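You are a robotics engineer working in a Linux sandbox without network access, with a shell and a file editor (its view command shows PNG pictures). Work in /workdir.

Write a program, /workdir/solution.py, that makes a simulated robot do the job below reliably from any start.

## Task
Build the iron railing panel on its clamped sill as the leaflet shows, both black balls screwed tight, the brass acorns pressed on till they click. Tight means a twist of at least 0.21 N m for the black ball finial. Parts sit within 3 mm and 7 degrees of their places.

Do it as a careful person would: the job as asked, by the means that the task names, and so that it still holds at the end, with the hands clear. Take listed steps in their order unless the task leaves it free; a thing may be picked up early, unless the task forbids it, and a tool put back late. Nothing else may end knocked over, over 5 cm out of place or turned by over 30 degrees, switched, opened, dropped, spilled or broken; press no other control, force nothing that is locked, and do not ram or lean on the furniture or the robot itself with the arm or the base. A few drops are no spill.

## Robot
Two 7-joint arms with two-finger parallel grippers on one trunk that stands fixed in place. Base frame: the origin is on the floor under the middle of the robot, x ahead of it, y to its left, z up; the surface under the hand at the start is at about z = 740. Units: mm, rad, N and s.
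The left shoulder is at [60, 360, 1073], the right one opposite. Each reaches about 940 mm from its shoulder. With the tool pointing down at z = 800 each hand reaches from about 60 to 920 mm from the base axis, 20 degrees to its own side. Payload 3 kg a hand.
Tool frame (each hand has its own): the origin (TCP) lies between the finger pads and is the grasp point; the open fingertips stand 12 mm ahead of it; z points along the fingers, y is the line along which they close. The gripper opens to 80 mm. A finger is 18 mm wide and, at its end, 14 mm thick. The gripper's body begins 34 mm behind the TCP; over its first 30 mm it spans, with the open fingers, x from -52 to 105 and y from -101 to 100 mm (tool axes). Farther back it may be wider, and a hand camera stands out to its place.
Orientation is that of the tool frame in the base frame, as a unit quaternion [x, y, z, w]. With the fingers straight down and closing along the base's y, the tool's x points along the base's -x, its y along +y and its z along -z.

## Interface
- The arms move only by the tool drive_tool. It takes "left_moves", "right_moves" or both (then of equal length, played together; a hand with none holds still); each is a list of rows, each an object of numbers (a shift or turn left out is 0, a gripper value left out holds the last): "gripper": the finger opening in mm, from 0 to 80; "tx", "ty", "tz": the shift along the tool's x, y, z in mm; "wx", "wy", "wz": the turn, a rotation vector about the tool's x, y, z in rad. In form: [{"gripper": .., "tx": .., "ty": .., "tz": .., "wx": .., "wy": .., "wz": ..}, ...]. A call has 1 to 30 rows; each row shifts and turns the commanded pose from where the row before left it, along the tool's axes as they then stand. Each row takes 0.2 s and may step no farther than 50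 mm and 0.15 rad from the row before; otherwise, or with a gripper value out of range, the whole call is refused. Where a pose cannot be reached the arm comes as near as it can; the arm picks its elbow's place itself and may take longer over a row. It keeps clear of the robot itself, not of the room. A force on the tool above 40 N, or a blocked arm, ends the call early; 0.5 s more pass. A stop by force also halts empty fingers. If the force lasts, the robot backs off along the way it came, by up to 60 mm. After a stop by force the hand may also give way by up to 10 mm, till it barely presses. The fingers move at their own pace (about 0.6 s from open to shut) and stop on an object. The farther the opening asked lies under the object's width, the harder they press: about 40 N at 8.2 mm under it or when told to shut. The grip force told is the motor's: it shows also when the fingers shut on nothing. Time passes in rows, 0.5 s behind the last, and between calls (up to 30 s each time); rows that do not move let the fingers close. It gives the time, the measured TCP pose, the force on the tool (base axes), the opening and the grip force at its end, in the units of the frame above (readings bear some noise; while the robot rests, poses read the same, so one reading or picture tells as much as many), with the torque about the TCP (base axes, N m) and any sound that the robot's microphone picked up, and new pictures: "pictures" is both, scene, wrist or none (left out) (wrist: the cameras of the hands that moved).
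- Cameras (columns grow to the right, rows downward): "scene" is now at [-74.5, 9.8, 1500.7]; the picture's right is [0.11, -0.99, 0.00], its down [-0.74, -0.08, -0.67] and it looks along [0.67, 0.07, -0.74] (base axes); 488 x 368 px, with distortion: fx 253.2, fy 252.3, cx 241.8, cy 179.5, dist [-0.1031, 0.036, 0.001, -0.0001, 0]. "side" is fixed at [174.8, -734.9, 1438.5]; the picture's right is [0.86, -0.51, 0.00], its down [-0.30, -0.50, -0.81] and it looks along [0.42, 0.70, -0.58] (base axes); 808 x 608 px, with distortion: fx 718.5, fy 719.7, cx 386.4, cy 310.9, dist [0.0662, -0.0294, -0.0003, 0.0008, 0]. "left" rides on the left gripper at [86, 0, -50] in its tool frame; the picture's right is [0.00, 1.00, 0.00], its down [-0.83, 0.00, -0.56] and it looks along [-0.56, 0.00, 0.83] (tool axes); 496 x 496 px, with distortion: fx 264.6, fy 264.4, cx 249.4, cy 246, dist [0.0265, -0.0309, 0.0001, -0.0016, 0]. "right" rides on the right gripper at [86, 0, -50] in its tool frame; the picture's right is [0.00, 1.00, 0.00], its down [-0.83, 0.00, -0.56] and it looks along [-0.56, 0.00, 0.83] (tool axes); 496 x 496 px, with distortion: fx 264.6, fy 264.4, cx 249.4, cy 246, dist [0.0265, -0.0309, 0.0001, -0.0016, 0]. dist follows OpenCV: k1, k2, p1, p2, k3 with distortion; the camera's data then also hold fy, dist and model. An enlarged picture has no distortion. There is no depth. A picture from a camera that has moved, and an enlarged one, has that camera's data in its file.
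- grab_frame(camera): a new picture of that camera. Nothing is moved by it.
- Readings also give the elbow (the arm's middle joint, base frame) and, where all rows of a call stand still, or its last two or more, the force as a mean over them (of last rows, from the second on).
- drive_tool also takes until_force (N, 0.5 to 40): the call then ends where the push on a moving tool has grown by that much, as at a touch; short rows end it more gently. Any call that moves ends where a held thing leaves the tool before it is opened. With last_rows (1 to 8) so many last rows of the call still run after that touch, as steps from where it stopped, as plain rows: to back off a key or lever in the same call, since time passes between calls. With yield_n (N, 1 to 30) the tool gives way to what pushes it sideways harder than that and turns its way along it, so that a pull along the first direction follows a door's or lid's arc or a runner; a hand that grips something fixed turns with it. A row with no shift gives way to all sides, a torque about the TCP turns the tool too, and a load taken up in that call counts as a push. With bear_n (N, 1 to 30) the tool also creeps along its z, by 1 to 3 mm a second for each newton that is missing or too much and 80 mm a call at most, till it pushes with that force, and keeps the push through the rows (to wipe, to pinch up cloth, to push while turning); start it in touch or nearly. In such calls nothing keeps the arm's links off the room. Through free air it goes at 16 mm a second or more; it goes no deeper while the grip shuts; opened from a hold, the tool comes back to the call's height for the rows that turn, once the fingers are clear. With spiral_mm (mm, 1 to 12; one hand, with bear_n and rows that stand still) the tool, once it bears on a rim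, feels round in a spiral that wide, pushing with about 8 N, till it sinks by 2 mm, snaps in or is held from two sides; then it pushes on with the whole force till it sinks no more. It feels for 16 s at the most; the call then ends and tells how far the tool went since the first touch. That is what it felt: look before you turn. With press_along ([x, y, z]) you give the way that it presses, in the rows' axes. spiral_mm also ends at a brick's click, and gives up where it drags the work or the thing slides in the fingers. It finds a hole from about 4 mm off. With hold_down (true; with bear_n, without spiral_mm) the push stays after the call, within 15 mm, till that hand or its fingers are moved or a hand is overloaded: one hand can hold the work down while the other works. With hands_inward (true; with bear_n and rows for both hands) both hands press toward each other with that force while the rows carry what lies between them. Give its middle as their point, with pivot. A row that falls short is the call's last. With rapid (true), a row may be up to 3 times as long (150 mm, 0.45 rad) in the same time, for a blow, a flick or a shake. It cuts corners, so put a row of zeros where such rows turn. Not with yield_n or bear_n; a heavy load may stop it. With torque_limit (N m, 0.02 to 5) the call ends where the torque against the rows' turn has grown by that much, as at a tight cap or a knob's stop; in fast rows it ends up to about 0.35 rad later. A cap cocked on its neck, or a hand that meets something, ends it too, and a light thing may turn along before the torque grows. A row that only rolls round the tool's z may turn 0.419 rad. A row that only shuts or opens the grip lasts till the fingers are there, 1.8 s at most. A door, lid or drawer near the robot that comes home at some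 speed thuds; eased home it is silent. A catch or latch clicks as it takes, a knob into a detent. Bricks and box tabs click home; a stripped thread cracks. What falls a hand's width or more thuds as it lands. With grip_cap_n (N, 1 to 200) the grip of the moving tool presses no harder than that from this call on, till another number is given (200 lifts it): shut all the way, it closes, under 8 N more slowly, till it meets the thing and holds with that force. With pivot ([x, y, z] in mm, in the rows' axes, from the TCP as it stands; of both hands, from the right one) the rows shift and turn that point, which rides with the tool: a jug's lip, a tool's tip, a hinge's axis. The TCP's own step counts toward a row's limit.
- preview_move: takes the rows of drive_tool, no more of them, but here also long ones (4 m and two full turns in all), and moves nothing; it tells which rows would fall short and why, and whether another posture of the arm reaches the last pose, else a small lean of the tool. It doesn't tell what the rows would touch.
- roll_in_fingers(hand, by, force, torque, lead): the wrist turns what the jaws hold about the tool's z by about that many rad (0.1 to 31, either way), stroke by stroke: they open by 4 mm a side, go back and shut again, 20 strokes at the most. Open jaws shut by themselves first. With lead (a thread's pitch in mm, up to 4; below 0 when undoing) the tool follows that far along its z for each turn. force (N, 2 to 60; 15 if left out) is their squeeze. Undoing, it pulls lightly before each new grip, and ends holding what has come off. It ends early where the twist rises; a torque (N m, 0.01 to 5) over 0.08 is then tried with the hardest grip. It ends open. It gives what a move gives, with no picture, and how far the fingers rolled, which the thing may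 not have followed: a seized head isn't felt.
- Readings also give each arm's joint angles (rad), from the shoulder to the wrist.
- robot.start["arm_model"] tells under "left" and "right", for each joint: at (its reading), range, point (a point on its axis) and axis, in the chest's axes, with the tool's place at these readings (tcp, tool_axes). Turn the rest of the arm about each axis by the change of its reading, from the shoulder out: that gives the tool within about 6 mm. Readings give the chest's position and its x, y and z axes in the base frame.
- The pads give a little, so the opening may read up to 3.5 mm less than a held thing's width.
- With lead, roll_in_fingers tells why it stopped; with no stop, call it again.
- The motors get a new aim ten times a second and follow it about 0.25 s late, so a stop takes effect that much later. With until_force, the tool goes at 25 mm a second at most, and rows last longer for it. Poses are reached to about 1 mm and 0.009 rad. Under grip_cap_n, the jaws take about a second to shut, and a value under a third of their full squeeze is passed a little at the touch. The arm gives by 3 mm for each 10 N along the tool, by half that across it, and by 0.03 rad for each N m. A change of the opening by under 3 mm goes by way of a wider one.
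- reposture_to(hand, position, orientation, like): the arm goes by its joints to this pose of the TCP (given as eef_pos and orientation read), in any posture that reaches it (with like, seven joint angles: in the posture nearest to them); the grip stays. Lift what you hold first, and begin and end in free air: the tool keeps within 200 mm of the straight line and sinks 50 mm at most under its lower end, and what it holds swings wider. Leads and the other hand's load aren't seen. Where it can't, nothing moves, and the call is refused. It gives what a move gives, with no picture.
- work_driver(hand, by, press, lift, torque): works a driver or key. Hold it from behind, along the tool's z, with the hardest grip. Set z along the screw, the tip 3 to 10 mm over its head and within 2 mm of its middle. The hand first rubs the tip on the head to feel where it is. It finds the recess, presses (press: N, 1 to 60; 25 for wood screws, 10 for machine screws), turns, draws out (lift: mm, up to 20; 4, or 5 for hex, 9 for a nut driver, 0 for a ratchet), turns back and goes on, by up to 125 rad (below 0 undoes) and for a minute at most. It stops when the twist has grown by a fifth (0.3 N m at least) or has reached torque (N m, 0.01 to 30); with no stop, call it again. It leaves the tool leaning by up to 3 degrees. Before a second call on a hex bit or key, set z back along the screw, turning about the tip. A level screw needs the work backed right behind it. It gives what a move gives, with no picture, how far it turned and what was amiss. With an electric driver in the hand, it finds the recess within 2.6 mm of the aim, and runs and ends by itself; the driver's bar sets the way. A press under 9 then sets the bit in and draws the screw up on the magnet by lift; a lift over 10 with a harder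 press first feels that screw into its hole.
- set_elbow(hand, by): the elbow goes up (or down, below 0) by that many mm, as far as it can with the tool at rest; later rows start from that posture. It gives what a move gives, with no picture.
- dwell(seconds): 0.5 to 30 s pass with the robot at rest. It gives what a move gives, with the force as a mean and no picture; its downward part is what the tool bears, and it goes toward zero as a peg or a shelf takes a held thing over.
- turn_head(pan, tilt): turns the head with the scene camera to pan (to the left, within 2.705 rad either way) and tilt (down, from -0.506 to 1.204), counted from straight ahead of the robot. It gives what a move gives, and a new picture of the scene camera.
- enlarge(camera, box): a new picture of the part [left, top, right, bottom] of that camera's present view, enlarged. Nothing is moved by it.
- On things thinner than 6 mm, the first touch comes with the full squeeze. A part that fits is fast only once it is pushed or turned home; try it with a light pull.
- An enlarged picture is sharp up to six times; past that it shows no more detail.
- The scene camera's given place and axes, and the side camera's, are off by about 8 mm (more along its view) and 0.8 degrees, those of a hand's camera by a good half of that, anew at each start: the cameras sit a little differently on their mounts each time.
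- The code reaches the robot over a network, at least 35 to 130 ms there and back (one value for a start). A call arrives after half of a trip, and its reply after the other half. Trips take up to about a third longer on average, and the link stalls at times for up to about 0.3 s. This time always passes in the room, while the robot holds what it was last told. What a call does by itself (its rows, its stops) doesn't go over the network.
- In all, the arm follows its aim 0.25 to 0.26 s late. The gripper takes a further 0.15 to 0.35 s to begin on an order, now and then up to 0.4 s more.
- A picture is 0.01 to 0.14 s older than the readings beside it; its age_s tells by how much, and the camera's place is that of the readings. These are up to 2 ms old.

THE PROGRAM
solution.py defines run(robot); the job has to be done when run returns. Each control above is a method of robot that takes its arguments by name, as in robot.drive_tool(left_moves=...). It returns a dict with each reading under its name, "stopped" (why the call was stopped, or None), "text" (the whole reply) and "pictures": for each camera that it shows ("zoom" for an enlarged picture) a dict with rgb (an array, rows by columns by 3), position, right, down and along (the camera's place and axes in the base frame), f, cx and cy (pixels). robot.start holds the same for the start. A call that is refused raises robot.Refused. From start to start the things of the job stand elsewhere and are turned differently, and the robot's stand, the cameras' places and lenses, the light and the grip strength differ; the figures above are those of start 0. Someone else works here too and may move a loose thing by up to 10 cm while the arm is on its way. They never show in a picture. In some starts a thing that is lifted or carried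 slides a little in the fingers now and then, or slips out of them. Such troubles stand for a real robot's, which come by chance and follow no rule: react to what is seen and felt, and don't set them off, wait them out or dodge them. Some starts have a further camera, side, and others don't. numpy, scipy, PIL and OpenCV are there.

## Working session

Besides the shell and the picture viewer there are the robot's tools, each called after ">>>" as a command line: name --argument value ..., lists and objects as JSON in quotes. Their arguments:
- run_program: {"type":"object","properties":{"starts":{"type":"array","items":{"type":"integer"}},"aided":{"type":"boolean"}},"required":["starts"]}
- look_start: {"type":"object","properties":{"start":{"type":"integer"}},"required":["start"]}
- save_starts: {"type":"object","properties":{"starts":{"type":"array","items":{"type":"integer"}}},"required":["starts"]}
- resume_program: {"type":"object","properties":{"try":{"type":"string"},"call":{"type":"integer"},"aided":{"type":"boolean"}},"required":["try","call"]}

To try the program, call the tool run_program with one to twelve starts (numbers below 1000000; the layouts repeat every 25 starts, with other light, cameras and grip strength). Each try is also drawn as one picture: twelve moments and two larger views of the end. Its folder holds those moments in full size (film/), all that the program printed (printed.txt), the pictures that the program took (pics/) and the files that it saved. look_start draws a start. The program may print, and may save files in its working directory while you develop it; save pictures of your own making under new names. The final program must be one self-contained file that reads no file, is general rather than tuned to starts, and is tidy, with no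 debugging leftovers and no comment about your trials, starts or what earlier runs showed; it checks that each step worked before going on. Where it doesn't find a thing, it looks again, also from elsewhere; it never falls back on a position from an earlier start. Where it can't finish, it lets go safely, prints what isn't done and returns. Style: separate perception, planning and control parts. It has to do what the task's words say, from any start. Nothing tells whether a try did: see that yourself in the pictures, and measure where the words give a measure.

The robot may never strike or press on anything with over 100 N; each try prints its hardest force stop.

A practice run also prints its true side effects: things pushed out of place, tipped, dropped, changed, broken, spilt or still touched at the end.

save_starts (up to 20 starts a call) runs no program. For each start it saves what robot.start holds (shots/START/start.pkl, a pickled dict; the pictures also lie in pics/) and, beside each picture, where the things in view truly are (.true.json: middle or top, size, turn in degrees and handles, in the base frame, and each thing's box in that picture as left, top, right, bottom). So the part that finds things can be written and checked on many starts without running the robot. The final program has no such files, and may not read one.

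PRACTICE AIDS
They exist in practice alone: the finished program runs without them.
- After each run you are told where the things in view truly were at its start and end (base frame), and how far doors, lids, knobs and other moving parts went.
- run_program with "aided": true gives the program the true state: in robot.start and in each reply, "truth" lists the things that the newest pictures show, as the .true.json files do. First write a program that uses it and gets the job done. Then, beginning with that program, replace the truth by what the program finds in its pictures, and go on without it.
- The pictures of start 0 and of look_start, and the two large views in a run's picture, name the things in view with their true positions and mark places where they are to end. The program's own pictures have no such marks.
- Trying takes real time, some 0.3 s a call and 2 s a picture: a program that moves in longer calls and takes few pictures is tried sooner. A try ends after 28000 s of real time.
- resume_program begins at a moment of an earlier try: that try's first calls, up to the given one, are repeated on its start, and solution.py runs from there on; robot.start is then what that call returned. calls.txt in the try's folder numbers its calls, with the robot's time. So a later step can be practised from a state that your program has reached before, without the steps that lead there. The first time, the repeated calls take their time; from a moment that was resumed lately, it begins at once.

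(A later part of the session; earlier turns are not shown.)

```bash
cd /workdir; ls; ls dev src; wc -l src/*; cat dev/build.sh; cat dev/dbg.py; cat dev/e6.py
```

```text
dev
pics
runs
shots
solution.py
src
start0
summ.py
dev:
_res.py
b1.py
b2.py
b3.py
b4.py
ba.py
build.sh
cal11left.npy
cal11right.npy
cal4.npy
cam.py
chk.py
dbg.py
e1.py
e2.py
e3.py
e4.py
e5.py
e6.py
ed.py
mont.py
off.py
res.py
t1.py
t10.py
t11.py
t12.py
t13.py
t14.py
t15.py
t16.py
t17.py
t18.py
t19.py
t2.py
t20.py
t21.py
t22.py
t23.py
t24.py
t25.py
t26.py
t27.py
t28.py
t29.py
t3.py
t30.py
t31.py
t32.py
t33.py
t4.py
t5.py
t6.py
t7.py
t8.py
t9.py
tr.py
x1lib.py
xlib.py

src:
00_head.py
10_geometry.py
20_drawings.py
30_views.py
33_calibration.py
36_bench.py
40_kinematics.py
45_planner.py
47_grasps.py
50_control.py
55_mover.py
60_eyes.py
70_setup.py
75_hands.py
80_job.py
    13 src/00_head.py
   161 src/10_geometry.py
   215 src/20_drawings.py
   324 src/30_views.py
   115 src/33_calibration.py
   243 src/36_bench.py
    82 src/40_kinematics.py
   224 src/45_planner.py
   292 src/47_grasps.py
   153 src/50_control.py
    76 src/55_mover.py
   278 src/60_eyes.py
   120 src/70_setup.py
   307 src/75_hands.py
   299 src/80_job.py
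  2902 total
#!/bin/bash
# usage: build.sh [extra dev files]  -> solution.py (development build)
cd /workdir
{ for f in src/[0-9]*.py; do cat $f; printf '\n\n'; done; cat dev/dbg.py; for f in "$@"; do cat dev/$f; done; } > solution.py
python3 -m py_compile solution.py && rm -rf __pycache__

# ---- development logging ----
import builtins, pickle, time
_f = open('out.txt', 'w')
_t0 = time.time()
def log(*a):
    np.set_printoptions(precision=2, suppress=True, linewidth=170)
    builtins.print(*a, file=_f, flush=True)
_call = Rig.call
_cf = open('trace.txt', 'w')
_n = [0]
def _traced(self, control, **k):
    t = time.time(); _n[0] += 1
    try:
        r = _call(self, control, **k)
    except Exception as e:
        builtins.print(_n[0], control, 'REFUSED', e, file=_cf, flush=True); raise
    h = k.get('hand') or ('left' if 'left_moves' in k else 'right' if 'right_moves' in k else None)
    s = {a: (len(b) if a.endswith('moves') and len(b) > 1 else ([{x: round(y, 3) for x, y in b[0].items() if abs(y) > 1e-4 or x == 'gripper'}] if a.endswith('moves') else b)) for a, b in k.items() if a not in ('like', 'orientation', 'position')}
    extra = [l for l in r['text'].split('\n') if not l.startswith(('left_', 'right_', 'time_s', 'chest', 'head', 'left joints', 'right joints', 'taken', 'truth'))]
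    if h: extra += [r.get(h + x) for x in ('_eef_pos', '_wrist_force', '_finger_gap', '_finger_force')]
    builtins.print(_n[0], '%.0f/%.1f' % (time.time() - _t0, time.time() - t), r.get('time_s'), control, s, extra, file=_cf, flush=True)
    return r
Rig.call = _traced
_shots = []
_view_of = Eyes.view_of
def _keep(self, name, picture, frame):
    v = _view_of(self, name, picture, frame)
    b = self.mover.bench
    pk = lambda B: (B.centre, B.axes, B.half, B.radius)
    d = dict(n=len(_shots), call=_n[0], name=name, picture=picture, frame=frame, white=np.median(self.whites[name], axis=0), last_white=self.whites[name][-1],
             robot=[pk(x) for x in v.robot], tools={s: a.tool for s, a in self.arms.items()}, gaps={s: a.gap for s, a in self.arms.items()},
             joints={s: a.limb.joints for s, a in self.arms.items()},
             things=b and [(t.shape.name, t.frame, t.state) for t in b.things], truth=self.rig.readings.get('truth'))
    d['picture'] = {k: (cv2.imencode('.png', x)[1] if k == 'rgb' else x) for k, x in picture.items()}
    v.n = len(_shots); _shots.append(1)
    with open('shots.pkl', 'ab') as f: pickle.dump(d, f)
    return v
Eyes.view_of = _keep
import base64, traceback
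_SHAPES={s.name:s for s in (SCROLL,BAR,POST,RAIL,BALL,ACORN,LEAFLET,RACK,BLOCK,BATTEN,SILL)}
_START={}
def checkpoint(job):
    b=job.bench
    if b is None: return
    lens={k:{x:(np.zeros(y.shape[:2]+(3,),'uint8').shape if x=='rgb' else y) for x,y in p.items()} for k,p in job.rig.robot.start['pictures'].items()}
    d=dict(things=[(t.shape.name,t.frame,t.state) for t in b.things],mounts=job.eyes.mounts,offsets=job.eyes.offsets,whites=job.eyes.whites,call=_n[0],
      seats=[b.things.index(s.part) if s.part else None for s in job.seats],lens=lens,arm_model=job.rig.robot.start['arm_model'],
      arms={s:(a.aim,a.part and b.things.index(a.part),a.part and (a.grasp.hold,a.grasp.width,a.grasp.square,a.grasp.hooked),a.held_gap) for s,a in job.arms.items()})
    with open('states.pkl','ab') as f: pickle.dump(d,f)
    log('-- call',_n[0],'t',job.rig.readings['time_s'],'real %.0f'%(time.time()-_t0),'cpu %.0f'%time.process_time())
class _Proxy:
    def __init__(s,r,start): s._r=r;s.start=start
    def __getattr__(s,k): return getattr(s._r,k)
def resumed(robot,blob):
    d=pickle.loads(base64.b64decode(blob))
    st=dict(robot.start);st['arm_model']=d['arm_model']
    st['pictures']={k:{x:(np.zeros(y,'uint8') if x=='rgb' else y) for x,y in p.items()} for k,p in d['lens'].items()}
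    job=Job(_Proxy(robot,st));_n[0]=d['call']
    b=Bench(d['things'][0][1]);b.things+=[Thing(_SHAPES[n],f,s) for n,f,s in d['things'][1:]]
    job.mover.bench=b;job.mover.unseen=Boxes.spanning([]);job.eyes.level=b.level
    job.eyes.mounts,job.eyes.offsets,job.eyes.whites=d['mounts'],d['offsets'],d['whites']
    job.set_up(b)
    for s,k in zip(job.seats,d['seats']): s.part=None if k is None else b.things[k]
    for s,(aim,k,g,gap) in d['arms'].items():
        a=job.arms[s];a.aim=aim;a.held_gap=gap
        if k: a.part=b.things[k];a.grasp=Grasp(g[0],g[1],square=g[2],hooked=len(g)>3 and g[3]);a.note_load()
    return job
_run=run
def run(robot):
    try: _run(robot)
    except Exception: log(traceback.format_exc())
    log('time',time.time()-_t0,time.process_time())
```

```bash
cd /workdir; cat src/00_head* src/10_geometry* src/20_drawings*
```

```text
"""Builds the iron railing panel on its clamped sill.

The file has five parts: geometry, the kit's drawings, perception, planning and
control, followed by the job itself. Units are mm, rad and N.
"""

import itertools
from dataclasses import dataclass, field

import cv2
import numpy as np
from scipy.optimize import least_squares
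from scipy.spatial.transform import Rotation
# ======================================================================
# Geometry
# ======================================================================

EX, EY, EZ = np.eye(3)


def unit(v):
    v = np.asarray(v, float)
    return v / max(np.linalg.norm(v), 1e-9)


def rotation(vector):
    return Rotation.from_rotvec(np.array(vector, float)).as_matrix()


def turn_vector(matrix):
    return Rotation.from_matrix(np.array(matrix)).as_rotvec()


def pose(position=(0, 0, 0), axes=None):
    """A rigid pose as a 4 x 4 matrix."""
    out = np.eye(4)
    out[:3, 3] = position
    if axes is not None:
        out[:3, :3] = axes
    return out


def turned(vector):
    return pose(axes=rotation(vector))


def axes_from(z, y):
    """Right-handed axes with this z, and y as near to the given one as can be."""
    z = unit(z)
    x = unit(np.cross(y, z))
    return np.column_stack([x, np.cross(z, x), z])


def inverse(frame):
    return pose(-frame[:3, :3].T @ frame[:3, 3], frame[:3, :3].T)


def apply(frame, points):
    return np.asarray(points, float) @ frame[:3, :3].T + frame[:3, 3]


def shifted(frame, shift):
    """The pose moved along the base axes."""
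    return pose(frame[:3, 3] + shift, frame[:3, :3])


def turned_about(frame, point, vector):
    """The pose turned about a point by a rotation vector in the base axes."""
    turn = rotation(vector)
    return pose(point - turn @ point, turn) @ frame


def nudged(frame, step):
    """The pose after a small step (shift, turn) along its own axes."""
    return frame @ pose(step[:3], rotation(step[3:]))


def between(a, b, share):
    turn = turn_vector(a[:3, :3].T @ b[:3, :3])
    return pose(a[:3, 3] + share * (b[:3, 3] - a[:3, 3]), a[:3, :3] @ rotation(share * turn))


def apart(a, b):
    """Distance (mm) and angle (rad) between two poses."""
    return (float(np.linalg.norm(a[:3, 3] - b[:3, 3])),
            float(np.linalg.norm(turn_vector(a[:3, :3].T @ b[:3, :3]))))


def angle_between(a, b):
    return float(np.arccos(np.clip(unit(a) @ unit(b), -1, 1)))


def heading_of(frame):
    return float(np.arctan2(frame[1, 0], frame[0, 0]))


def tool_down(heading):
    """Axes of a tool that points down; at heading 0 its camera looks ahead."""
    return rotation(EZ * heading) @ np.diag([-1.0, 1.0, -1.0])


class Boxes:
    """A set of rounded boxes: centres, axes, half sizes and rounding radii."""

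    def __init__(self, centre, axes, half, radius):
        self.centre, self.axes, self.half, self.radius = centre, axes, half, radius

    @classmethod
    def spanning(cls, spans):
        """From rows (x0, x1, y0, y1, z0, z1) or the same with a radius."""
        rows = np.array([tuple(s) + (0.0,) * (7 - len(s)) for s in spans], float).reshape(-1, 7)
        low, high = rows[:, 0:6:2], rows[:, 1:6:2]
        return cls((low + high) / 2, np.tile(np.eye(3), (len(rows), 1, 1)), np.abs(high - low) / 2, rows[:, 6])

    @classmethod
    def capsule(cls, a, b, radius):
        a, b = np.asarray(a, float), np.asarray(b, float)
        along = unit(b - a)
        axes = axes_from(along, np.eye(3)[np.argmin(np.abs(along))])
        half = np.array([[0, 0, np.linalg.norm(b - a) / 2]])
        return cls(((a + b) / 2)[None], axes[None], half, np.array([float(radius)]))

    @classmethod
    def joined(cls, sets):
        sets = list(sets) or [cls.spanning([])]
        return cls(*(np.concatenate([getattr(s, key) for s in sets]) for key in ("centre", "axes", "half", "radius")))

    def __len__(self):
        return len(self.radius)

    def placed(self, frames):
        """The set under one pose, or under each of many in turn."""
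        frames = np.asarray(frames).reshape(-1, 4, 4)
        turn = frames[:, :3, :3]
        centre = np.einsum("nij,kj->nki", turn, self.centre) + frames[:, None, :3, 3]
        return Boxes(centre.reshape(-1, 3), (turn[:, None] @ self.axes[None]).reshape(-1, 3, 3),
                     np.tile(self.half, (len(frames), 1)), np.tile(self.radius, len(frames)))

    def grown(self, margin):
        return Boxes(self.centre, self.axes, self.half, self.radius + margin)

    def corners(self):
        signs = np.array(list(itertools.product((-1, 1), repeat=3)))
        local = signs[None] * (self.half + self.radius[:, None])[:, None]
        return self.centre[:, None] + np.einsum("nij,nkj->nki", self.axes, local)

    def gaps(self, other, most=80.0):
        """For each box a lower bound of its distance to the other set, told up to `most`."""
        out = np.full(len(self), most)
        if not len(self) or not len(other):
            return out
        local = np.einsum("nmi,mij->nmj", self.centre[:, None] - other.centre[None], other.axes)
        outside = local - np.clip(local, -other.half, other.half)
        reach = np.linalg.norm(self.half, axis=1) + self.radius
        i, j = np.nonzero(np.linalg.norm(outside, axis=2) - reach[:, None] - other.radius < most)
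        if not len(i):
            return out
        mine, theirs = self.axes[i].transpose(0, 2, 1), other.axes[j].transpose(0, 2, 1)
        offset = self.centre[i] - other.centre[j]
        line = offset
        for _ in range(2):
            near = np.einsum("pk,pki->pi", np.clip(np.einsum("pi,pki->pk", line, theirs),
                                                   -other.half[j], other.half[j]), theirs)
            line = offset + np.einsum("pk,pki->pi", np.clip(np.einsum("pi,pki->pk", near - offset, mine),
                                                            -self.half[i], self.half[i]), mine)
        crossed = np.cross(mine[:, :, None], theirs[:, None]).reshape(-1, 9, 3)
        ways = np.concatenate([mine, theirs, crossed, (line - near)[:, None]], axis=1)
        length = np.linalg.norm(ways, axis=2)
        ways = ways / np.maximum(length, 1e-9)[..., None]
        gap = (np.abs(ways @ offset[..., None]) - np.abs(ways @ self.axes[i]) @ self.half[i][..., None]
               - np.abs(ways @ other.axes[j]) @ other.half[j][..., None])[..., 0]
        gap = np.where(length > 1e-3, gap, -np.inf).max(axis=1) - self.radius[i] - other.radius[j]
        np.minimum.at(out, i, gap)
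        return out
# ======================================================================
# The kit's drawings
# ======================================================================

SILL_HEIGHT = 28.0
SEAT_HEIGHT = 28.8
HOLE_PITCH = 37.5
TENON = 22.0
SHOULDER = 135.0
RAIL_THICKNESS = 8.0
THREAD_PITCH = 1.25
TENON_PLAY = 0.125


@dataclass
class Shape:
    """A rigid thing, as convex pieces for the pictures and as boxes for the planner.

    `rests` are the ways it can lie, the usual one first, as poses over the spot of the table
    under its middle. It looks the same after a turn by `period` about its own z."""
    name: str
    colour: str
    pieces: list
    boxes: Boxes
    middle: np.ndarray
    period: float
    rough: list = field(default_factory=list)
    rests: list = field(default_factory=list)

    def __post_init__(self):
        self.middle = np.array(self.middle, float)
        self.points = np.vstack(self.pieces + self.rough)
        self.reach = float(np.linalg.norm(self.points - self.middle, axis=1).max())

    def lying(self, turn, raised=0.0):
        """Its pose when turned that way, with the lowest point on the table or raised over it."""
        axes = rotation(turn) if np.ndim(turn) == 1 else turn
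        middle = axes @ self.middle
        return pose([-middle[0], -middle[1], raised - (self.points @ axes.T)[:, 2].min()], axes)


def loft(*rings):
    """A convex piece through rings of (outline, height)."""
    return np.vstack([np.c_[outline, np.full(len(outline), z)] for outline, z in rings])


def oblong(x, y=None):
    return np.array([(-1, -1), (1, -1), (1, 1), (-1, 1)]) * (x / 2, (x if y is None else y) / 2)


def polygon(radius, corners=16):
    angles = (np.arange(corners) + 0.5) * 2 * np.pi / corners
    return radius * np.c_[np.cos(angles), np.sin(angles)]


def bevelled(width, bevel):
    """A square with its corners cut."""
    return np.vstack([oblong(width, width - 2 * bevel), oblong(width - 2 * bevel, width)])


def slab(x, y, low, high, at=(0, 0)):
    return loft((oblong(x, y) + at, low), (oblong(x, y) + at, high))


def tenon():
    return loft((oblong(5.5), -TENON), (bevelled(9.8, 0.8), 2.9 - TENON), (bevelled(9.8, 0.8), 0))


def draw_scroll():
    strap = np.array([(2, 8), (3.3, 15), (5.4, 20), (8.1, 25), (11.8, 30), (16, 35), (19.8, 40), (22.6, 45),
                      (24.2, 50), (24.5, 54.5), (23.8, 59), (21.5, 64), (17.8, 67.6), (12.8, 68.9), (8.4, 67.5),
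                      (5.1, 64), (3.9, 59), (4.8, 54.4), (7.3, 51.4), (10.5, 50.8), (12.9, 52.7)])
    way = np.gradient(strap, axis=0)
    across = way[:, ::-1] * (1, -1) / np.linalg.norm(way, axis=1, keepdims=True) * 1.5
    pieces = [tenon(), slab(15.5, 15.5, 0, 8.4)]
    for side, k in itertools.product((-1, 1), range(len(strap) - 1)):
        quad = np.vstack([strap[k:k + 2] + across[k:k + 2], strap[k:k + 2] - across[k:k + 2]]) * (side, 1)
        pieces.append(np.vstack([np.c_[np.full(4, x), quad] for x in (-7.1, 7.1)]))
    boxes = Boxes.spanning([(-5, 5, -5, 5, -TENON, 0), (-8, 8, -8, 8, 0, 9), (-7, 7, -9, 9, 9, 24),
                            (-7, 7, -18, 18, 24, 36), (-7, 7, -26, 26, 36, 70.5)])
    shape = Shape("scroll", "iron", pieces, boxes, (0, 0, 24.5), np.pi)
    flat = rotation(EY * np.pi / 2)
    leans = [(0, 0), (0.42, 0), (-0.42, 0), (0, 0.45), (0, -0.45), (-0.15, 0.9), (-0.15, -0.9), (-0.25, 1.4), (-0.25, -1.4)]
    shape.rests = [shape.lying(rotation(EY * pitch) @ rotation(EX * roll) @ flat) for pitch, roll in leans]
    return shape


def draw_bar():
    pin = loft((polygon(3.9, 10), SHOULDER), (polygon(3.9, 10), SHOULDER + 18), (polygon(1.85, 10), SHOULDER + 21))
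    square = bevelled(13.85, 0.8)
    pieces = [tenon(), loft((square, 0), (square, 29)), loft((square, 113), (square, SHOULDER)), pin]
    twist = loft((polygon(8.2, 10), 29), (polygon(8.2, 10), 113))
    boxes = Boxes.spanning([(-5, 5, -5, 5, -TENON, 0), (-8, 8, -8, 8, 0, SHOULDER),
                            (-4, 4, -4, 4, SHOULDER, SHOULDER + 21)])
    shape = Shape("bar", "iron", pieces, boxes, (0, 0, 67), np.pi / 2, rough=[twist])
    shape.rests = [shape.lying(EY * np.pi / 2)]
    return shape


def draw_post():
    stud = loft((polygon(3.9, 10), SHOULDER), (polygon(3.9, 10), SHOULDER + 19))
    shaft = loft((bevelled(15.55, 0.5), 0), (bevelled(15.55, 0.5), SHOULDER))
    boxes = Boxes.spanning([(-5, 5, -5, 5, -TENON, 0), (-8, 8, -8, 8, 0, SHOULDER),
                            (-4, 4, -4, 4, SHOULDER, SHOULDER + 19)])
    shape = Shape("post", "iron", [tenon(), shaft], boxes, (0, 0, 66), np.pi / 2, rough=[stud])
    shape.rests = [shape.lying(EY * np.pi / 2)]
    return shape


def draw_rail():
    half = RAIL_THICKNESS / 2
    hole = polygon(5.1, 12)
    cell = hole / np.abs(hole).max(axis=1, keepdims=True) * 12.5
    pieces = [slab(25, 5.5, -half, half, (0, side * 165.25)) for side in (-1, 1)]
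    pieces += [slab(25, 50, -half, half, (0, 75 * k + 37.5)) for k in range(-2, 2)]
    for k, n in itertools.product(range(-2, 3), range(12)):
        wedge = np.vstack([hole[[n - 1, n]], cell[[n - 1, n]]]) + (0, 75 * k)
        pieces.append(loft((wedge, -half), (wedge, half)))
    shape = Shape("rail", "iron", pieces, Boxes.spanning([(-12.5, 12.5, -168, 168, -half, half)]), (0, 0, 0), np.pi)
    shape.rests = [shape.lying(EY * roll) for roll in (0, 0.3, -0.3, 0.6, -0.6)]
    return shape


def draw_ball():
    head = loft((polygon(9.8, 8), 12.1), (polygon(14.35, 8), 19.1), (polygon(14.35, 8), 30.7), (polygon(8, 8), 37.6))
    stem = loft((polygon(11), 0), (polygon(11), 12))
    boxes = Boxes.spanning([(-4, 4, -4, 4, 6, 12, 6), (-6, 6, -6, 6, 20, 30, 8)])
    shape = Shape("ball", "iron", [stem, head], boxes, (0, 0, 19), np.pi / 4)
    shape.rests = [shape.lying(EY * pitch) for pitch in (0, 1.55, 2.3, np.pi)]
    return shape


def draw_acorn():
    rings = ((8.4, 0), (8.4, 17)), ((13.2, 16.6), (14.5, 23), (12.5, 24)), ((1.8, 38), (2.4, 42.9))
    dome = (12.5, 24), (12.25, 28), (11.2, 32.7), (8.15, 36.8), (3.6, 39.3)
    pieces = [loft(*((polygon(r), z) for r, z in ring)) for ring in (*rings, dome)]
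    boxes = Boxes.spanning([(-3, 3, -3, 3, 5.5, 12, 5.5), (-5, 5, -5, 5, 22, 33, 9.5)])
    shape = Shape("acorn", "brass", pieces, boxes, (0, 0, 21.3), 0.0)
    shape.rests = [shape.lying(EY * pitch) for pitch in (0, 1.3, 1.9)]
    return shape


def draw_fixture(name, colour, period, *slabs):
    """A fixed thing of slabs (x size, y size, bottom, top[, centre]) over its foot on the table."""
    pieces = [slab(*s) for s in slabs]
    boxes = Boxes.spanning([np.column_stack([p.min(axis=0), p.max(axis=0)]).ravel() for p in pieces])
    shape = Shape(name, colour, pieces, boxes, (0, 0, max(s[3] for s in slabs) / 2), period)
    shape.rests = [np.eye(4)]
    return shape


def draw_leaflet():
    slope = np.arctan2(134, 265)
    lean = pose((-96.5, 0, 0), rotation(EY * slope))
    sheet = apply(lean, slab(2, 420, 0, 297))
    boxes = Boxes.joined([Boxes.spanning([(-2, 60, -211, 211, 0, 297)]).placed(lean),
                          Boxes.spanning([(-96, 97, -211, 211, 0, 20), (0, 97, -211, 211, 0, 200)])])
    shape = Shape("leaflet", "paper", [sheet], boxes, (-30, 0, 132), 2 * np.pi)
    shape.rests = [np.eye(4)]
    return shape


SCROLL, BAR, POST, RAIL, BALL, ACORN = draw_scroll(), draw_bar(), draw_post(), draw_rail(), draw_ball(), draw_acorn()
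UPRIGHTS, FINIALS = (BAR, POST), (BALL, ACORN)
KIT = (RAIL, BALL, BALL, ACORN, ACORN, ACORN, SCROLL, SCROLL, SCROLL, SCROLL)
LEAFLET = draw_leaflet()
RACK = draw_fixture("rack", "walnut", np.pi, (144, 164, 0, 28), (144, 188, 0, 4))
BLOCK = draw_fixture("block", "walnut", np.pi, (124, 129, 0, 28), (124, 153, 0, 4))
BATTEN = draw_fixture("batten", "walnut", np.pi, (58, 16, 0, 12))
SILL = draw_fixture("sill", "iron", np.pi, (70, 418, 0, 6), (26, 340, 0, SILL_HEIGHT),
                    *((24, 38, 0, 35, (0, y)) for y in (-182, 182)),
                    *((14, 14, 0, 41, (0, y)) for y in (-186, 186)),
                    *((12, 12, 0, 12, (x, y)) for x in (-25, 25) for y in (-198, 198)))
SILL_PLATE = SILL.pieces.pop(0)
BLOCK_SOCKETS = [(x, y, 28) for x in (-40, 40) for y in (-43, 43)]
BLOCK_TOPS = [(-40, 0, 28), (40, 0, 28), (0, 43, 28), (0, -43, 28)]
RACK_SOCKETS = [(BAR, (50, y, 28)) for y in (-60, 0, 60)] + [(POST, (-50, y, 28)) for y in (-30, 30)]
SOCKETS = {"sill": [(0, HOLE_PITCH * hole, SEAT_HEIGHT) for hole in range(-4, 5)],
           "rack": [socket for _, socket in RACK_SOCKETS], "block": BLOCK_SOCKETS}

# The leaflet's steps: the part, the holes of the sill that it goes in or over, and its height.
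RAIL_TOP = SEAT_HEIGHT + SHOULDER + RAIL_THICKNESS
STEPS = ((SCROLL, (-3, -1, 1, 3), SEAT_HEIGHT), (BAR, (-2, 0, 2), SEAT_HEIGHT), (POST, (-4, 4), SEAT_HEIGHT),
         (RAIL, (0,), RAIL_TOP - RAIL_THICKNESS / 2), (BALL, (-4, 4), RAIL_TOP), (ACORN, (-2, 0, 2), RAIL_TOP))
PANEL = [(shape, pose((0, HOLE_PITCH * hole, height))) for shape, holes, height in STEPS for hole in holes]

# The bench in the sill's frame: its top, and the fences behind it and on its left.
BENCH_TOP = (-238, 460, -598, 598)
FENCES = [(540, 900, -2000, 2000, -740, 1500), (-2000, 900, 688, 1000, -740, 1500)]
# The robot's own plate and the head's pole, in the base frame.
ROBOT_PLATE = (-200, 175, -520, 520, 700, 740)
HEAD_POLE = (-160, -60, -45, 45, 740, 1560)


@dataclass(eq=False)
class Thing:
    """A thing on the bench, the views that show it there and the holds that have failed on it.

    It is fixed, loose, held, fitted or missing."""
    shape: Shape
    frame: np.ndarray
    state: str = "loose"
    views: list = field(default_factory=list)
    failed: list = field(default_factory=list)

    @property
    def middle(self):
        return apply(self.frame, self.shape.middle)

    @property
    def points(self):
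        return apply(self.frame, self.shape.points)

    def boxes(self):
        return self.shape.boxes.placed(self.frame)
```

```bash
cd /workdir; cat src/30_views* src/33_calib*
```

```text
# ======================================================================
# Perception: pictures and outlines
# ======================================================================

CAMERA_TILT = np.arctan2(0.5623, 0.8269)
CAMERA_MOUNT = pose((86, 0, -50), axes_from((-np.sin(CAMERA_TILT), 0, np.cos(CAMERA_TILT)),
                                            (-np.cos(CAMERA_TILT), 0, -np.sin(CAMERA_TILT))))


def colour_tone(image, colour):
    """Below 0 where a picture, scaled so that the table is white, shows this colour."""
    r, g, b = np.moveaxis(image, -1, 0)
    if colour == "iron":
        return np.maximum((r - 0.55 * np.minimum(b, 0.9) - 0.2) / 0.1, (g - 1.35 * r - 0.07) / 0.05)
    if colour == "brass":
        return (b - 0.62 * g + 0.04) / 0.12
    if colour == "walnut":
        return np.maximum(g - 0.68, 2 * (b - 0.97 * r)) / 0.12
    return np.maximum(1.17 * r - b, 0.6 - r) / 0.12


class View:
    """A picture with its camera. `image` is scaled so that the bare table is (1, 1, 1);
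    `robot` holds the robot's boxes at that moment: all of them, and the dark ones."""

    def __init__(self, image, frame, lens, distortion=(0, 0, 0, 0, 0), valid=None, robot=None):
        self.image, self.frame, self.robot = image, frame, robot
        self.lens = np.array(lens, float)
        self.distortion = np.array(distortion, float)
        self.height, self.width = image.shape[:2]
        self.valid = np.ones((self.height, self.width), bool) if valid is None else valid
        self._tones = {}

    @property
    def eye(self):
        return self.frame[:3, 3]

    def tone(self, colour):
        if colour not in self._tones:
            self._tones[colour] = colour_tone(self.image, colour).astype(np.float32)
        return self._tones[colour]

    def depth(self, points):
        return (np.asarray(points) - self.eye) @ self.frame[:3, 2]

    def scale(self, point):
        """Pixels per mm at that point."""
        return self.lens[0] / max(self.depth(point), 1.0)

    def project(self, points):
        local = (np.asarray(points, float) - self.eye) @ self.frame[:3, :3]
        flat = local[..., :2] / np.maximum(local[..., 2:], 1.0)
        if self.distortion.any():
            k1, k2, p1, p2, _ = self.distortion
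            x, y = flat[..., 0], flat[..., 1]
            square = np.minimum(x * x + y * y, 2.0)
            gain = 1 + k1 * square + k2 * square ** 2
            flat = np.stack([x * gain + 2 * p1 * x * y + p2 * (square + 2 * x * x),
                             y * gain + p1 * (square + 2 * y * y) + 2 * p2 * x * y], axis=-1)
        return flat * self.lens[:2] + self.lens[2:]

    def shows(self, points, border=0):
        pixels = self.project(points)
        inside = (pixels >= border) & (pixels <= (self.width - 1 - border, self.height - 1 - border))
        return inside.all(axis=-1) & (self.depth(points) > 10)

    def rays(self, pixels):
        fx, fy, cx, cy = self.lens
        flat = cv2.undistortPoints(np.array(pixels, float).reshape(-1, 1, 2),
                                   np.array([[fx, 0, cx], [0, fy, cy], [0, 0, 1]]), self.distortion).reshape(-1, 2)
        rays = np.c_[flat, np.ones(len(flat))] @ self.frame[:3, :3].T
        return rays / np.linalg.norm(rays, axis=1, keepdims=True)

    def flattened(self, centre, half, pixel):
        """The level plane through `centre` as a camera at the same place would see it looking
        straight down: columns run along x, rows against y, `pixel` mm apart."""
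        columns, rows = (int(round(h / pixel)) for h in np.broadcast_to(half, 2))
        x, y = np.meshgrid(np.arange(-columns, columns + 1) * pixel, np.arange(rows, -rows - 1, -1) * pixel)
        points = np.stack([x, y, np.zeros_like(x)], axis=-1) + centre
        pixels = self.project(points).astype(np.float32)
        spread = 0.4 * pixel * self.scale(centre)
        image = cv2.GaussianBlur(self.image, (0, 0), spread) if 0.6 < spread < 6 else self.image
        image = cv2.remap(image, pixels[..., 0], pixels[..., 1], cv2.INTER_LINEAR)
        focal = (self.eye[2] - centre[2]) / pixel
        offset = (self.eye - centre) / pixel
        return View(image, pose(self.eye, np.diag([1.0, -1.0, -1.0])),
                    (focal, focal, columns + offset[0], rows - offset[1]), valid=self.shows(points, 1),
                    robot=self.robot)

    def paint(self, canvas, pieces, frame, value=255, zoom=1):
        """Fills the outlines of convex pieces; returns each one's corners in order round it."""
        points = apply(frame, np.vstack(pieces))
        ahead = self.depth(points) > 5
        pixels = np.clip((self.project(points) + 0.5) * zoom - 0.5, -30000, 30000).astype(np.float32)
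        rings, first = [], 0
        for piece in pieces:
            mine = slice(first, first + len(piece))
            first += len(piece)
            order = cv2.convexHull(pixels[mine], returnPoints=False)[:, 0] if ahead[mine].all() else []
            if len(order):
                cv2.fillConvexPoly(canvas, np.round(pixels[mine][order] * 16).astype(np.int32), value, cv2.LINE_8, 4)
            rings.append(piece[order])
        return rings

    def silhouette(self, shape, frame):
        """The share of each pixel that the shape covers."""
        canvas = np.zeros((self.height * 3, self.width * 3), np.uint8)
        self.paint(canvas, shape.pieces + shape.rough, frame, zoom=3)
        return cv2.resize(canvas, (self.width, self.height), interpolation=cv2.INTER_AREA).astype(np.float32) / 255

    def distances(self, boxes, stride=4):
        """For each pixel the distance to the nearest box, from rays `stride` pixels apart."""
        columns, rows = -(-self.width // stride), -(-self.height // stride)
        grid = np.stack(np.meshgrid(np.arange(columns), np.arange(rows)), axis=-1) * stride + (stride - 1) / 2
        nearest = ray_hits(self.eye, self.rays(grid), boxes).reshape(rows, columns).astype(np.float32)
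        nearest = cv2.erode(nearest, cv2.getStructuringElement(cv2.MORPH_CROSS, (3, 3)))
        return np.repeat(np.repeat(nearest, stride, axis=0), stride, axis=1)[:self.height, :self.width]


def ray_hits(eye, rays, boxes):
    """How far each ray goes before it enters a box."""
    nearest = np.full(len(rays), 1e6)
    size, offset = boxes.half + boxes.radius[:, None], boxes.centre - eye
    bound, distance = (size ** 2).sum(axis=1), (offset ** 2).sum(axis=1)
    ray, box = np.nonzero((distance - np.maximum(rays @ offset.T, 0) ** 2 < bound))
    start = -np.einsum("mi,mij->mj", offset, boxes.axes)[box]
    way = np.einsum("pi,pij->pj", rays[ray], boxes.axes[box])
    way[np.abs(way) < 1e-9] = 1e-9
    one, two = (-size[box] - start) / way, (size[box] - start) / way
    enter, leave = np.minimum(one, two).max(axis=1), np.maximum(one, two).min(axis=1)
    hit = (enter < leave) & (enter > 0)
    np.minimum.at(nearest, ray[hit], enter[hit])
    return nearest


@dataclass
class Sight:
    """A view, the pixels in it that can tell something about the thing looked for, and the
    boxes that this thing may stand in or behind."""
    view: View
    open: np.ndarray
    screens: Boxes

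    def evidence(self, colour):
        return np.clip(-self.view.tone(colour), -1, 1) * self.open

    def outline(self, shape, frame):
        points, normals = outline(self.view, shape, frame)
        way = apply(frame, points) - self.view.eye
        length = np.linalg.norm(way, axis=1)
        bare = ray_hits(self.view.eye, way / length[:, None], self.screens) > length - 1.0
        return points[bare], normals[bare]


def sample(image, pixels):
    pixels = np.asarray(pixels, np.float32)
    rows = pixels.reshape(len(pixels), -1, 2)
    values = cv2.remap(image, rows[..., 0], rows[..., 1], cv2.INTER_LINEAR, borderMode=cv2.BORDER_CONSTANT)
    return values.reshape(pixels.shape[:-1])


def outline(view, shape, frame):
    """Points of the shape that lie on its outline in the view, and the outward normals there."""
    canvas = np.zeros((view.height * 2, view.width * 2), np.uint8)
    rings = view.paint(canvas, shape.pieces + shape.rough, frame, zoom=2)[:len(shape.pieces)]
    rings = [ring for ring in rings if len(ring) > 2]
    if not rings:
        return np.zeros((0, 3)), np.zeros((0, 2))
    first, last = np.vstack(rings), np.vstack([np.roll(ring, -1, axis=0) for ring in rings])
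    way = view.project(apply(frame, last)) - view.project(apply(frame, first))
    length = np.linalg.norm(way, axis=1)
    spacing = max(2.5, view.scale(apply(frame, shape.middle)) * shape.reach / 45)
    count = np.minimum(np.round(length / spacing + 0.15), 200).astype(int)
    edge = np.repeat(np.arange(len(first)), count)
    if not len(edge):
        return np.zeros((0, 3)), np.zeros((0, 2))
    share = (np.arange(len(edge)) - np.repeat(np.cumsum(count) - count, count) + 0.5) / count[edge]
    points = first[edge] + share[:, None] * (last - first)[edge]
    normals = (way[:, ::-1] * (1, -1) / np.maximum(length, 1e-9)[:, None])[edge]
    pixels = view.project(apply(frame, points))
    clear = np.ones(len(points), bool)
    for out in (1.3, 2.6):
        clear &= sample(canvas, (pixels + out * normals) * 2 + 0.5) < 100
    return points[clear], normals[clear]


def find_edges(sight, colour, pixels, normals, reach):
    """For outline points: how far outward the colour's border lies, and which of them can be seen."""
    steps = np.arange(-reach - 3, reach + 4)
    line = pixels[:, None] + steps[None, :, None] * normals[:, None]
    aside = normals[:, None, ::-1] * (1, -1)
    tone = np.clip(sight.view.tone(colour), -1.6, 4.0)
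    profile = sum(sample(tone, line + k * aside) for k in (-1, 0, 1)) / 3
    open_line = sample(sight.open.astype(np.uint8) * 255, line) > 250
    seen = open_line[:, reach + 1:reach + 6].all(axis=1)
    rise = (profile[:, 4:] - profile[:, :-4] + 1.5 * (profile[:, 3:-1] - profile[:, 1:-3])) / 2.5
    inner = rise[:, 1:-1]
    usable = open_line[:, 5:-1] & open_line[:, 3:-3] & (inner >= rise[:, 2:]) & (inner >= rise[:, :-2])
    usable &= np.minimum(profile[:, :-6], profile[:, 1:-5]) < 0.4
    weight = np.where(usable, np.sqrt(np.maximum(inner, 0)), 0) * np.exp(-0.5 * (steps[3:-3] / (reach + 1)) ** 2)
    best = weight.argmax(axis=1)
    index = np.arange(len(pixels))
    a, b, c = rise[index, best], rise[index, best + 1], rise[index, best + 2]
    offset = best - reach + np.clip(0.5 * (a - c) / np.minimum(a - 2 * b + c, -1e-6), -0.5, 0.5)
    return np.where(seen & (b > 0.3) & (weight[index, best] > 0), offset, np.nan), seen


@dataclass
class Fit:
    """A pose, the share of the outline that could be seen, and how well that agrees, from 0 to 1."""
    frame: np.ndarray
    seen: float
    match: float

    def good(self, match, seen=0.1):
        return self.match >= match and self.seen >= seen


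def fit_outline(shape, frame, sights, freedom, farthest):
    """Moves the shape till its outlines lie on the colour's borders in all sights.

    `freedom` is a 6 x n matrix of the steps (shift and turn of the shape's middle, base axes)
    by which the true pose may well differ from the given one. Borders are looked for up to
    `farthest` mm off at first."""
    centre = apply(frame, shape.middle)

    def posed(amounts):
        step = freedom @ amounts
        return shifted(turned_about(frame, centre, step[3:]), step[:3])

    amounts = np.zeros(freedom.shape[1])
    for reach in [1.2 * farthest, *np.geomspace(1.2 * farthest, 1.2, int(4 + np.log2(farthest))), 1.2]:
        here, found = posed(amounts), []
        for sight in sights:
            points, normals = sight.outline(shape, here)
            if not len(points):
                continue
            scale = sight.view.scale(centre)
            pixels = sight.view.project(apply(here, points))
            offset, _ = find_edges(sight, shape.colour, pixels, normals, int(max(2, reach * scale)))
            ok = np.isfinite(offset)
            found.append((sight.view, points[ok], normals[ok], (pixels * normals).sum(axis=1)[ok] + offset[ok],
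                          max(0.6, 0.3 * reach * scale)))

        def misses(values):
            moved = posed(values)
            return np.concatenate([np.zeros(0)] + [((view.project(apply(moved, points)) * normals).sum(axis=1) - aims)
                                                   / spread for view, points, normals, aims, spread in found])

        for _ in range(3):
            miss = misses(amounts)
            slope = np.column_stack([(misses(amounts + 1e-3 * e) - miss) / 1e-3 for e in np.eye(len(amounts))])
            weight = 0.3 / (1 + miss ** 2) ** 1.5
            amounts = amounts - np.linalg.solve(slope.T @ (weight[:, None] * slope) + np.eye(len(amounts)),
                                                slope.T @ (weight * miss) + amounts)
    return judge(shape, posed(amounts), sights)


def judge(shape, frame, sights):
    shares, agree, count = [], 0, 0
    for sight in sights:
        points, normals = sight.outline(shape, frame)
        if not len(points):
            continue
        slack = max(1.6, sight.view.scale(apply(frame, shape.middle)) * (0.7 + shape.reach / 300))
        offset, seen = find_edges(sight, shape.colour, sight.view.project(apply(frame, points)), normals,
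                                  int(slack) + 1)
        shares.append(seen.mean())
        count += seen.sum()
        agree += np.nansum(1 / (1 + (offset / slack) ** 4))
    return Fit(frame, float(np.mean(shares or 0.0)), agree / max(count, 1))


def freedom_of(shift, turn, axes=None):
    """Steps of so many mm along, and rad about, three axes."""
    axes = np.eye(3) if axes is None else axes
    steps = np.zeros((6, 6))
    steps[:3, :3] = axes * np.broadcast_to(shift, 3)
    steps[3:, 3:] = axes * np.broadcast_to(turn, 3)
    return steps


def without_spin(freedom, shape, frame):
    """The same steps less the turn about the part's long axis, of which its outline tells little."""
    if shape is SCROLL:
        return freedom
    axis = frame[:3, 1 if shape is RAIL else 2]
    return np.vstack([freedom[:3], freedom[3:] - np.outer(axis, axis @ freedom[3:])])


def match_templates(shape, poses, flats, pixel, half):
    """The best (score, pose) of these poses when shifted by up to `half` mm along flattened sights."""
    best = (-1.0, None)
    masked, rim = (0.0, 60 / pixel) if shape is LEAFLET else (-0.5, max(1.5, 2.0 / pixel))
    evidence = [np.where(flat.open, flat.evidence(shape.colour), masked).astype(np.float32) for flat in flats]
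    anchor = apply(poses[0], shape.middle)
    for frame in poses:
        score = 0
        for flat, signs in zip(flats, evidence):
            template, corner = template_of(flat.view, shape, frame, rim)
            spot = flat.view.project(np.r_[anchor[:2], flat.view.eye[2] - flat.view.lens[0] * pixel])
            origin = tuple(int(v) for v in np.round(spot - corner))
            score = score + cv2.filter2D(signs, -1, template, anchor=origin, borderType=cv2.BORDER_REPLICATE)
        score /= 2 * len(flats)
        row, column = (size // 2 for size in score.shape)
        span = int(half / pixel)
        _, peak, _, at = cv2.minMaxLoc(score[row - span:row + span + 1, column - span:column + span + 1])
        if peak > best[0]:
            best = (peak, shifted(frame, np.r_[(np.array(at) - span) * (pixel, -pixel), 0]))
    return best


def template_of(view, shape, frame, rim):
    """The shape's silhouette with a negative rim round it, and the pixel of its top left corner."""
    points = apply(frame, shape.points)
    foot = np.r_[apply(frame, shape.middle)[:2], points[:, 2].min()]
    pixels = view.project(np.vstack([points, foot, foot + EZ * 30, foot - EZ * 30]))
    corner = np.floor(pixels.min(axis=0) - 2 * rim - 2)
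    width, height = (np.ceil(pixels.max(axis=0) + 2 * rim + 2) - corner).astype(int)
    small = View(np.zeros((height, width), np.uint8), view.frame, view.lens - np.r_[0, 0, corner])
    inside = small.silhouette(shape, frame)
    away = cv2.distanceTransform((inside < 0.4).astype(np.uint8), cv2.DIST_L2, 3)
    around = ((away > 1.2) & (away <= 1.2 + rim)).astype(np.float32)
    return inside / inside.sum() - around / around.sum(), corner
# ======================================================================
# Perception: the sill and the cameras' mounts
# ======================================================================

def picture_frame(picture):
    return pose(picture["position"], axes_from(picture["along"], picture["down"]))


def picture_view(picture, frame, white=(1, 1, 1), robot=None):
    lens = (picture["f"], picture.get("fy", picture["f"]), picture["cx"], picture["cy"])
    image = np.asarray(picture["rgb"], np.float32) / np.asarray(white, np.float32)
    return View(image, frame, lens, picture.get("dist", np.zeros(5)), robot=robot)


def table_colour(pixels):
    """The colour of the bare wood among these pixels, or None if it is not most of them."""
    if len(pixels) < 150:
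        return None
    r, g, b = pixels.T + 1
    wood = pixels[(g > 1.06 * b) & (g < 1.7 * b) & (r > 0.95 * g) & (r < 1.4 * g)]
    if len(wood) < 0.35 * len(pixels):
        return None
    return np.median(wood[wood[:, 1] >= np.percentile(wood[:, 1], 30)], axis=0)


def hole_centres(sill):
    return apply(sill, [(0, HOLE_PITCH * k, SILL_HEIGHT) for k in range(-4, 5)])


def find_sill(view, centre, half, headings, pixel):
    """(score, pose) of the sill near `centre`, by its red plate, dark bar, holes and clamps."""
    flat = view.flattened(centre + EZ * SILL_HEIGHT, half, pixel)
    image = np.where(flat.valid[..., None], np.minimum(flat.image, 1.15), 1).astype(np.float32)
    holes = [slab(11, 11, SILL_HEIGHT, SILL_HEIGHT, (0, HOLE_PITCH * k)) for k in range(-4, 5)]
    layers = (([SILL_PLATE], (0.8, 0.42, 0.45)), (SILL.pieces[:1], (0.36, 0.4, 0.52)),
              (holes, (0.1, 0.1, 0.12)), (SILL.pieces[1:], (0.8, 0.92, 1.15)))
    best = (-1.0, None)
    for heading in headings:
        frame = pose(centre, rotation(EZ * heading))
        pixels = flat.project(apply(frame, SILL.points))
        corner = np.floor(pixels.min(axis=0) - 10 / pixel)
        width, height = (np.ceil(pixels.max(axis=0) + 10 / pixel) - corner).astype(int)
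        if width >= flat.width or height >= flat.height:
            continue
        canvas = np.ones((height * 3, width * 3, 3), np.float32)
        small = View(canvas[::3, ::3], flat.frame, flat.lens - np.r_[0, 0, corner])
        for pieces, colour in layers:
            small.paint(canvas, pieces, frame, colour, zoom=3)
        template = cv2.resize(canvas, (width, height), interpolation=cv2.INTER_AREA)
        _, score, _, spot = cv2.minMaxLoc(cv2.matchTemplate(sill_features(image), sill_features(template),
                                                            cv2.TM_CCOEFF_NORMED))
        if score > best[0]:
            best = (score, shifted(frame, np.r_[(spot - corner) * (pixel, -pixel), 0]))
    return best


def sill_features(image):
    r, g, b = np.moveaxis(image, -1, 0)
    return np.dstack([g, 2.5 * (r - g), b - g]).astype(np.float32)


def spot_holes(view, sill, reach):
    """(index, pixel) of the sill's holes that show clearly within `reach` mm of where they should."""
    pixel, rim = 0.4, 22
    steps = np.abs(np.arange(-rim, rim + 1)) * pixel
    template = np.clip((np.maximum(steps[:, None], steps[None]) - 5.5) / 0.8, -0.5, 0.5).astype(np.float32)
    heading = np.degrees(np.arctan2(sill[1, 0], sill[0, 0]))
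    template = cv2.warpAffine(template, cv2.getRotationMatrix2D((rim, rim), heading, 1), template.shape,
                              borderMode=cv2.BORDER_REPLICATE)
    found = []
    for index, centre in enumerate(hole_centres(sill)):
        if not view.shows(centre, 10 * view.scale(centre)):
            continue
        flat = view.flattened(centre, reach + rim * pixel, pixel)
        score = cv2.matchTemplate(np.log(flat.image[..., 1] + flat.image[..., 2] + 0.1), template,
                                  cv2.TM_CCOEFF_NORMED)
        row, column = np.unravel_index(score.argmax(), score.shape)
        if score[row, column] < 0.72 or min(row, column) < 1 or max(row, column) > len(score) - 2:
            continue
        shift = [at + 0.5 * (a - c) / (a - 2 * b + c) - (len(score) - 1) / 2
                 for at, (a, b, c) in ((column, score[row, column - 1:column + 2]), (row, score[row - 1:row + 2, column]))]
        found.append((index, view.project(centre + np.r_[shift[0], -shift[1], 0] * pixel)))
    return found


def calibrate(shots, sill):
    """From (view, frame as given) of the sill by one hand: (the mount's correction, the sill's pose, error in mm)."""
    def unpack(values):
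        return pose(values[:3], rotation(values[3:6])), pose(sill[:3, 3] + values[6:9],
                                                             rotation(EZ * values[9]) @ sill[:3, :3])

    def aim_views(values):
        mount, frame = unpack(values)
        for view, given in shots:
            view.frame = given @ mount
        return frame

    spread = np.array([5, 5, 5, 0.008, 0.008, 0.008, 20, 20, 5, 0.05])
    values = np.zeros(10)
    for reach in (16, 4):
        frame = aim_views(values)
        spotted = [spot_holes(view, frame, reach) for view, _ in shots]
        if sum(len(holes) >= 3 for holes in spotted) < 3:
            return None

        def misses(trial):
            centres = hole_centres(aim_views(trial))
            return np.concatenate([(view.project(centres[index]) - pixel) / view.scale(centres[index]) / 0.15
                                   for (view, _), holes in zip(shots, spotted) for index, pixel in holes]
                                  + [trial / spread])

        values = least_squares(misses, values, x_scale=spread, loss="soft_l1").x
        result = least_squares(misses, values, x_scale=spread, loss="cauchy", f_scale=2.0)
        values = result.x
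    return (*unpack(values), 0.15 * float(np.percentile(np.abs(result.fun[:-10]), 75)))
```

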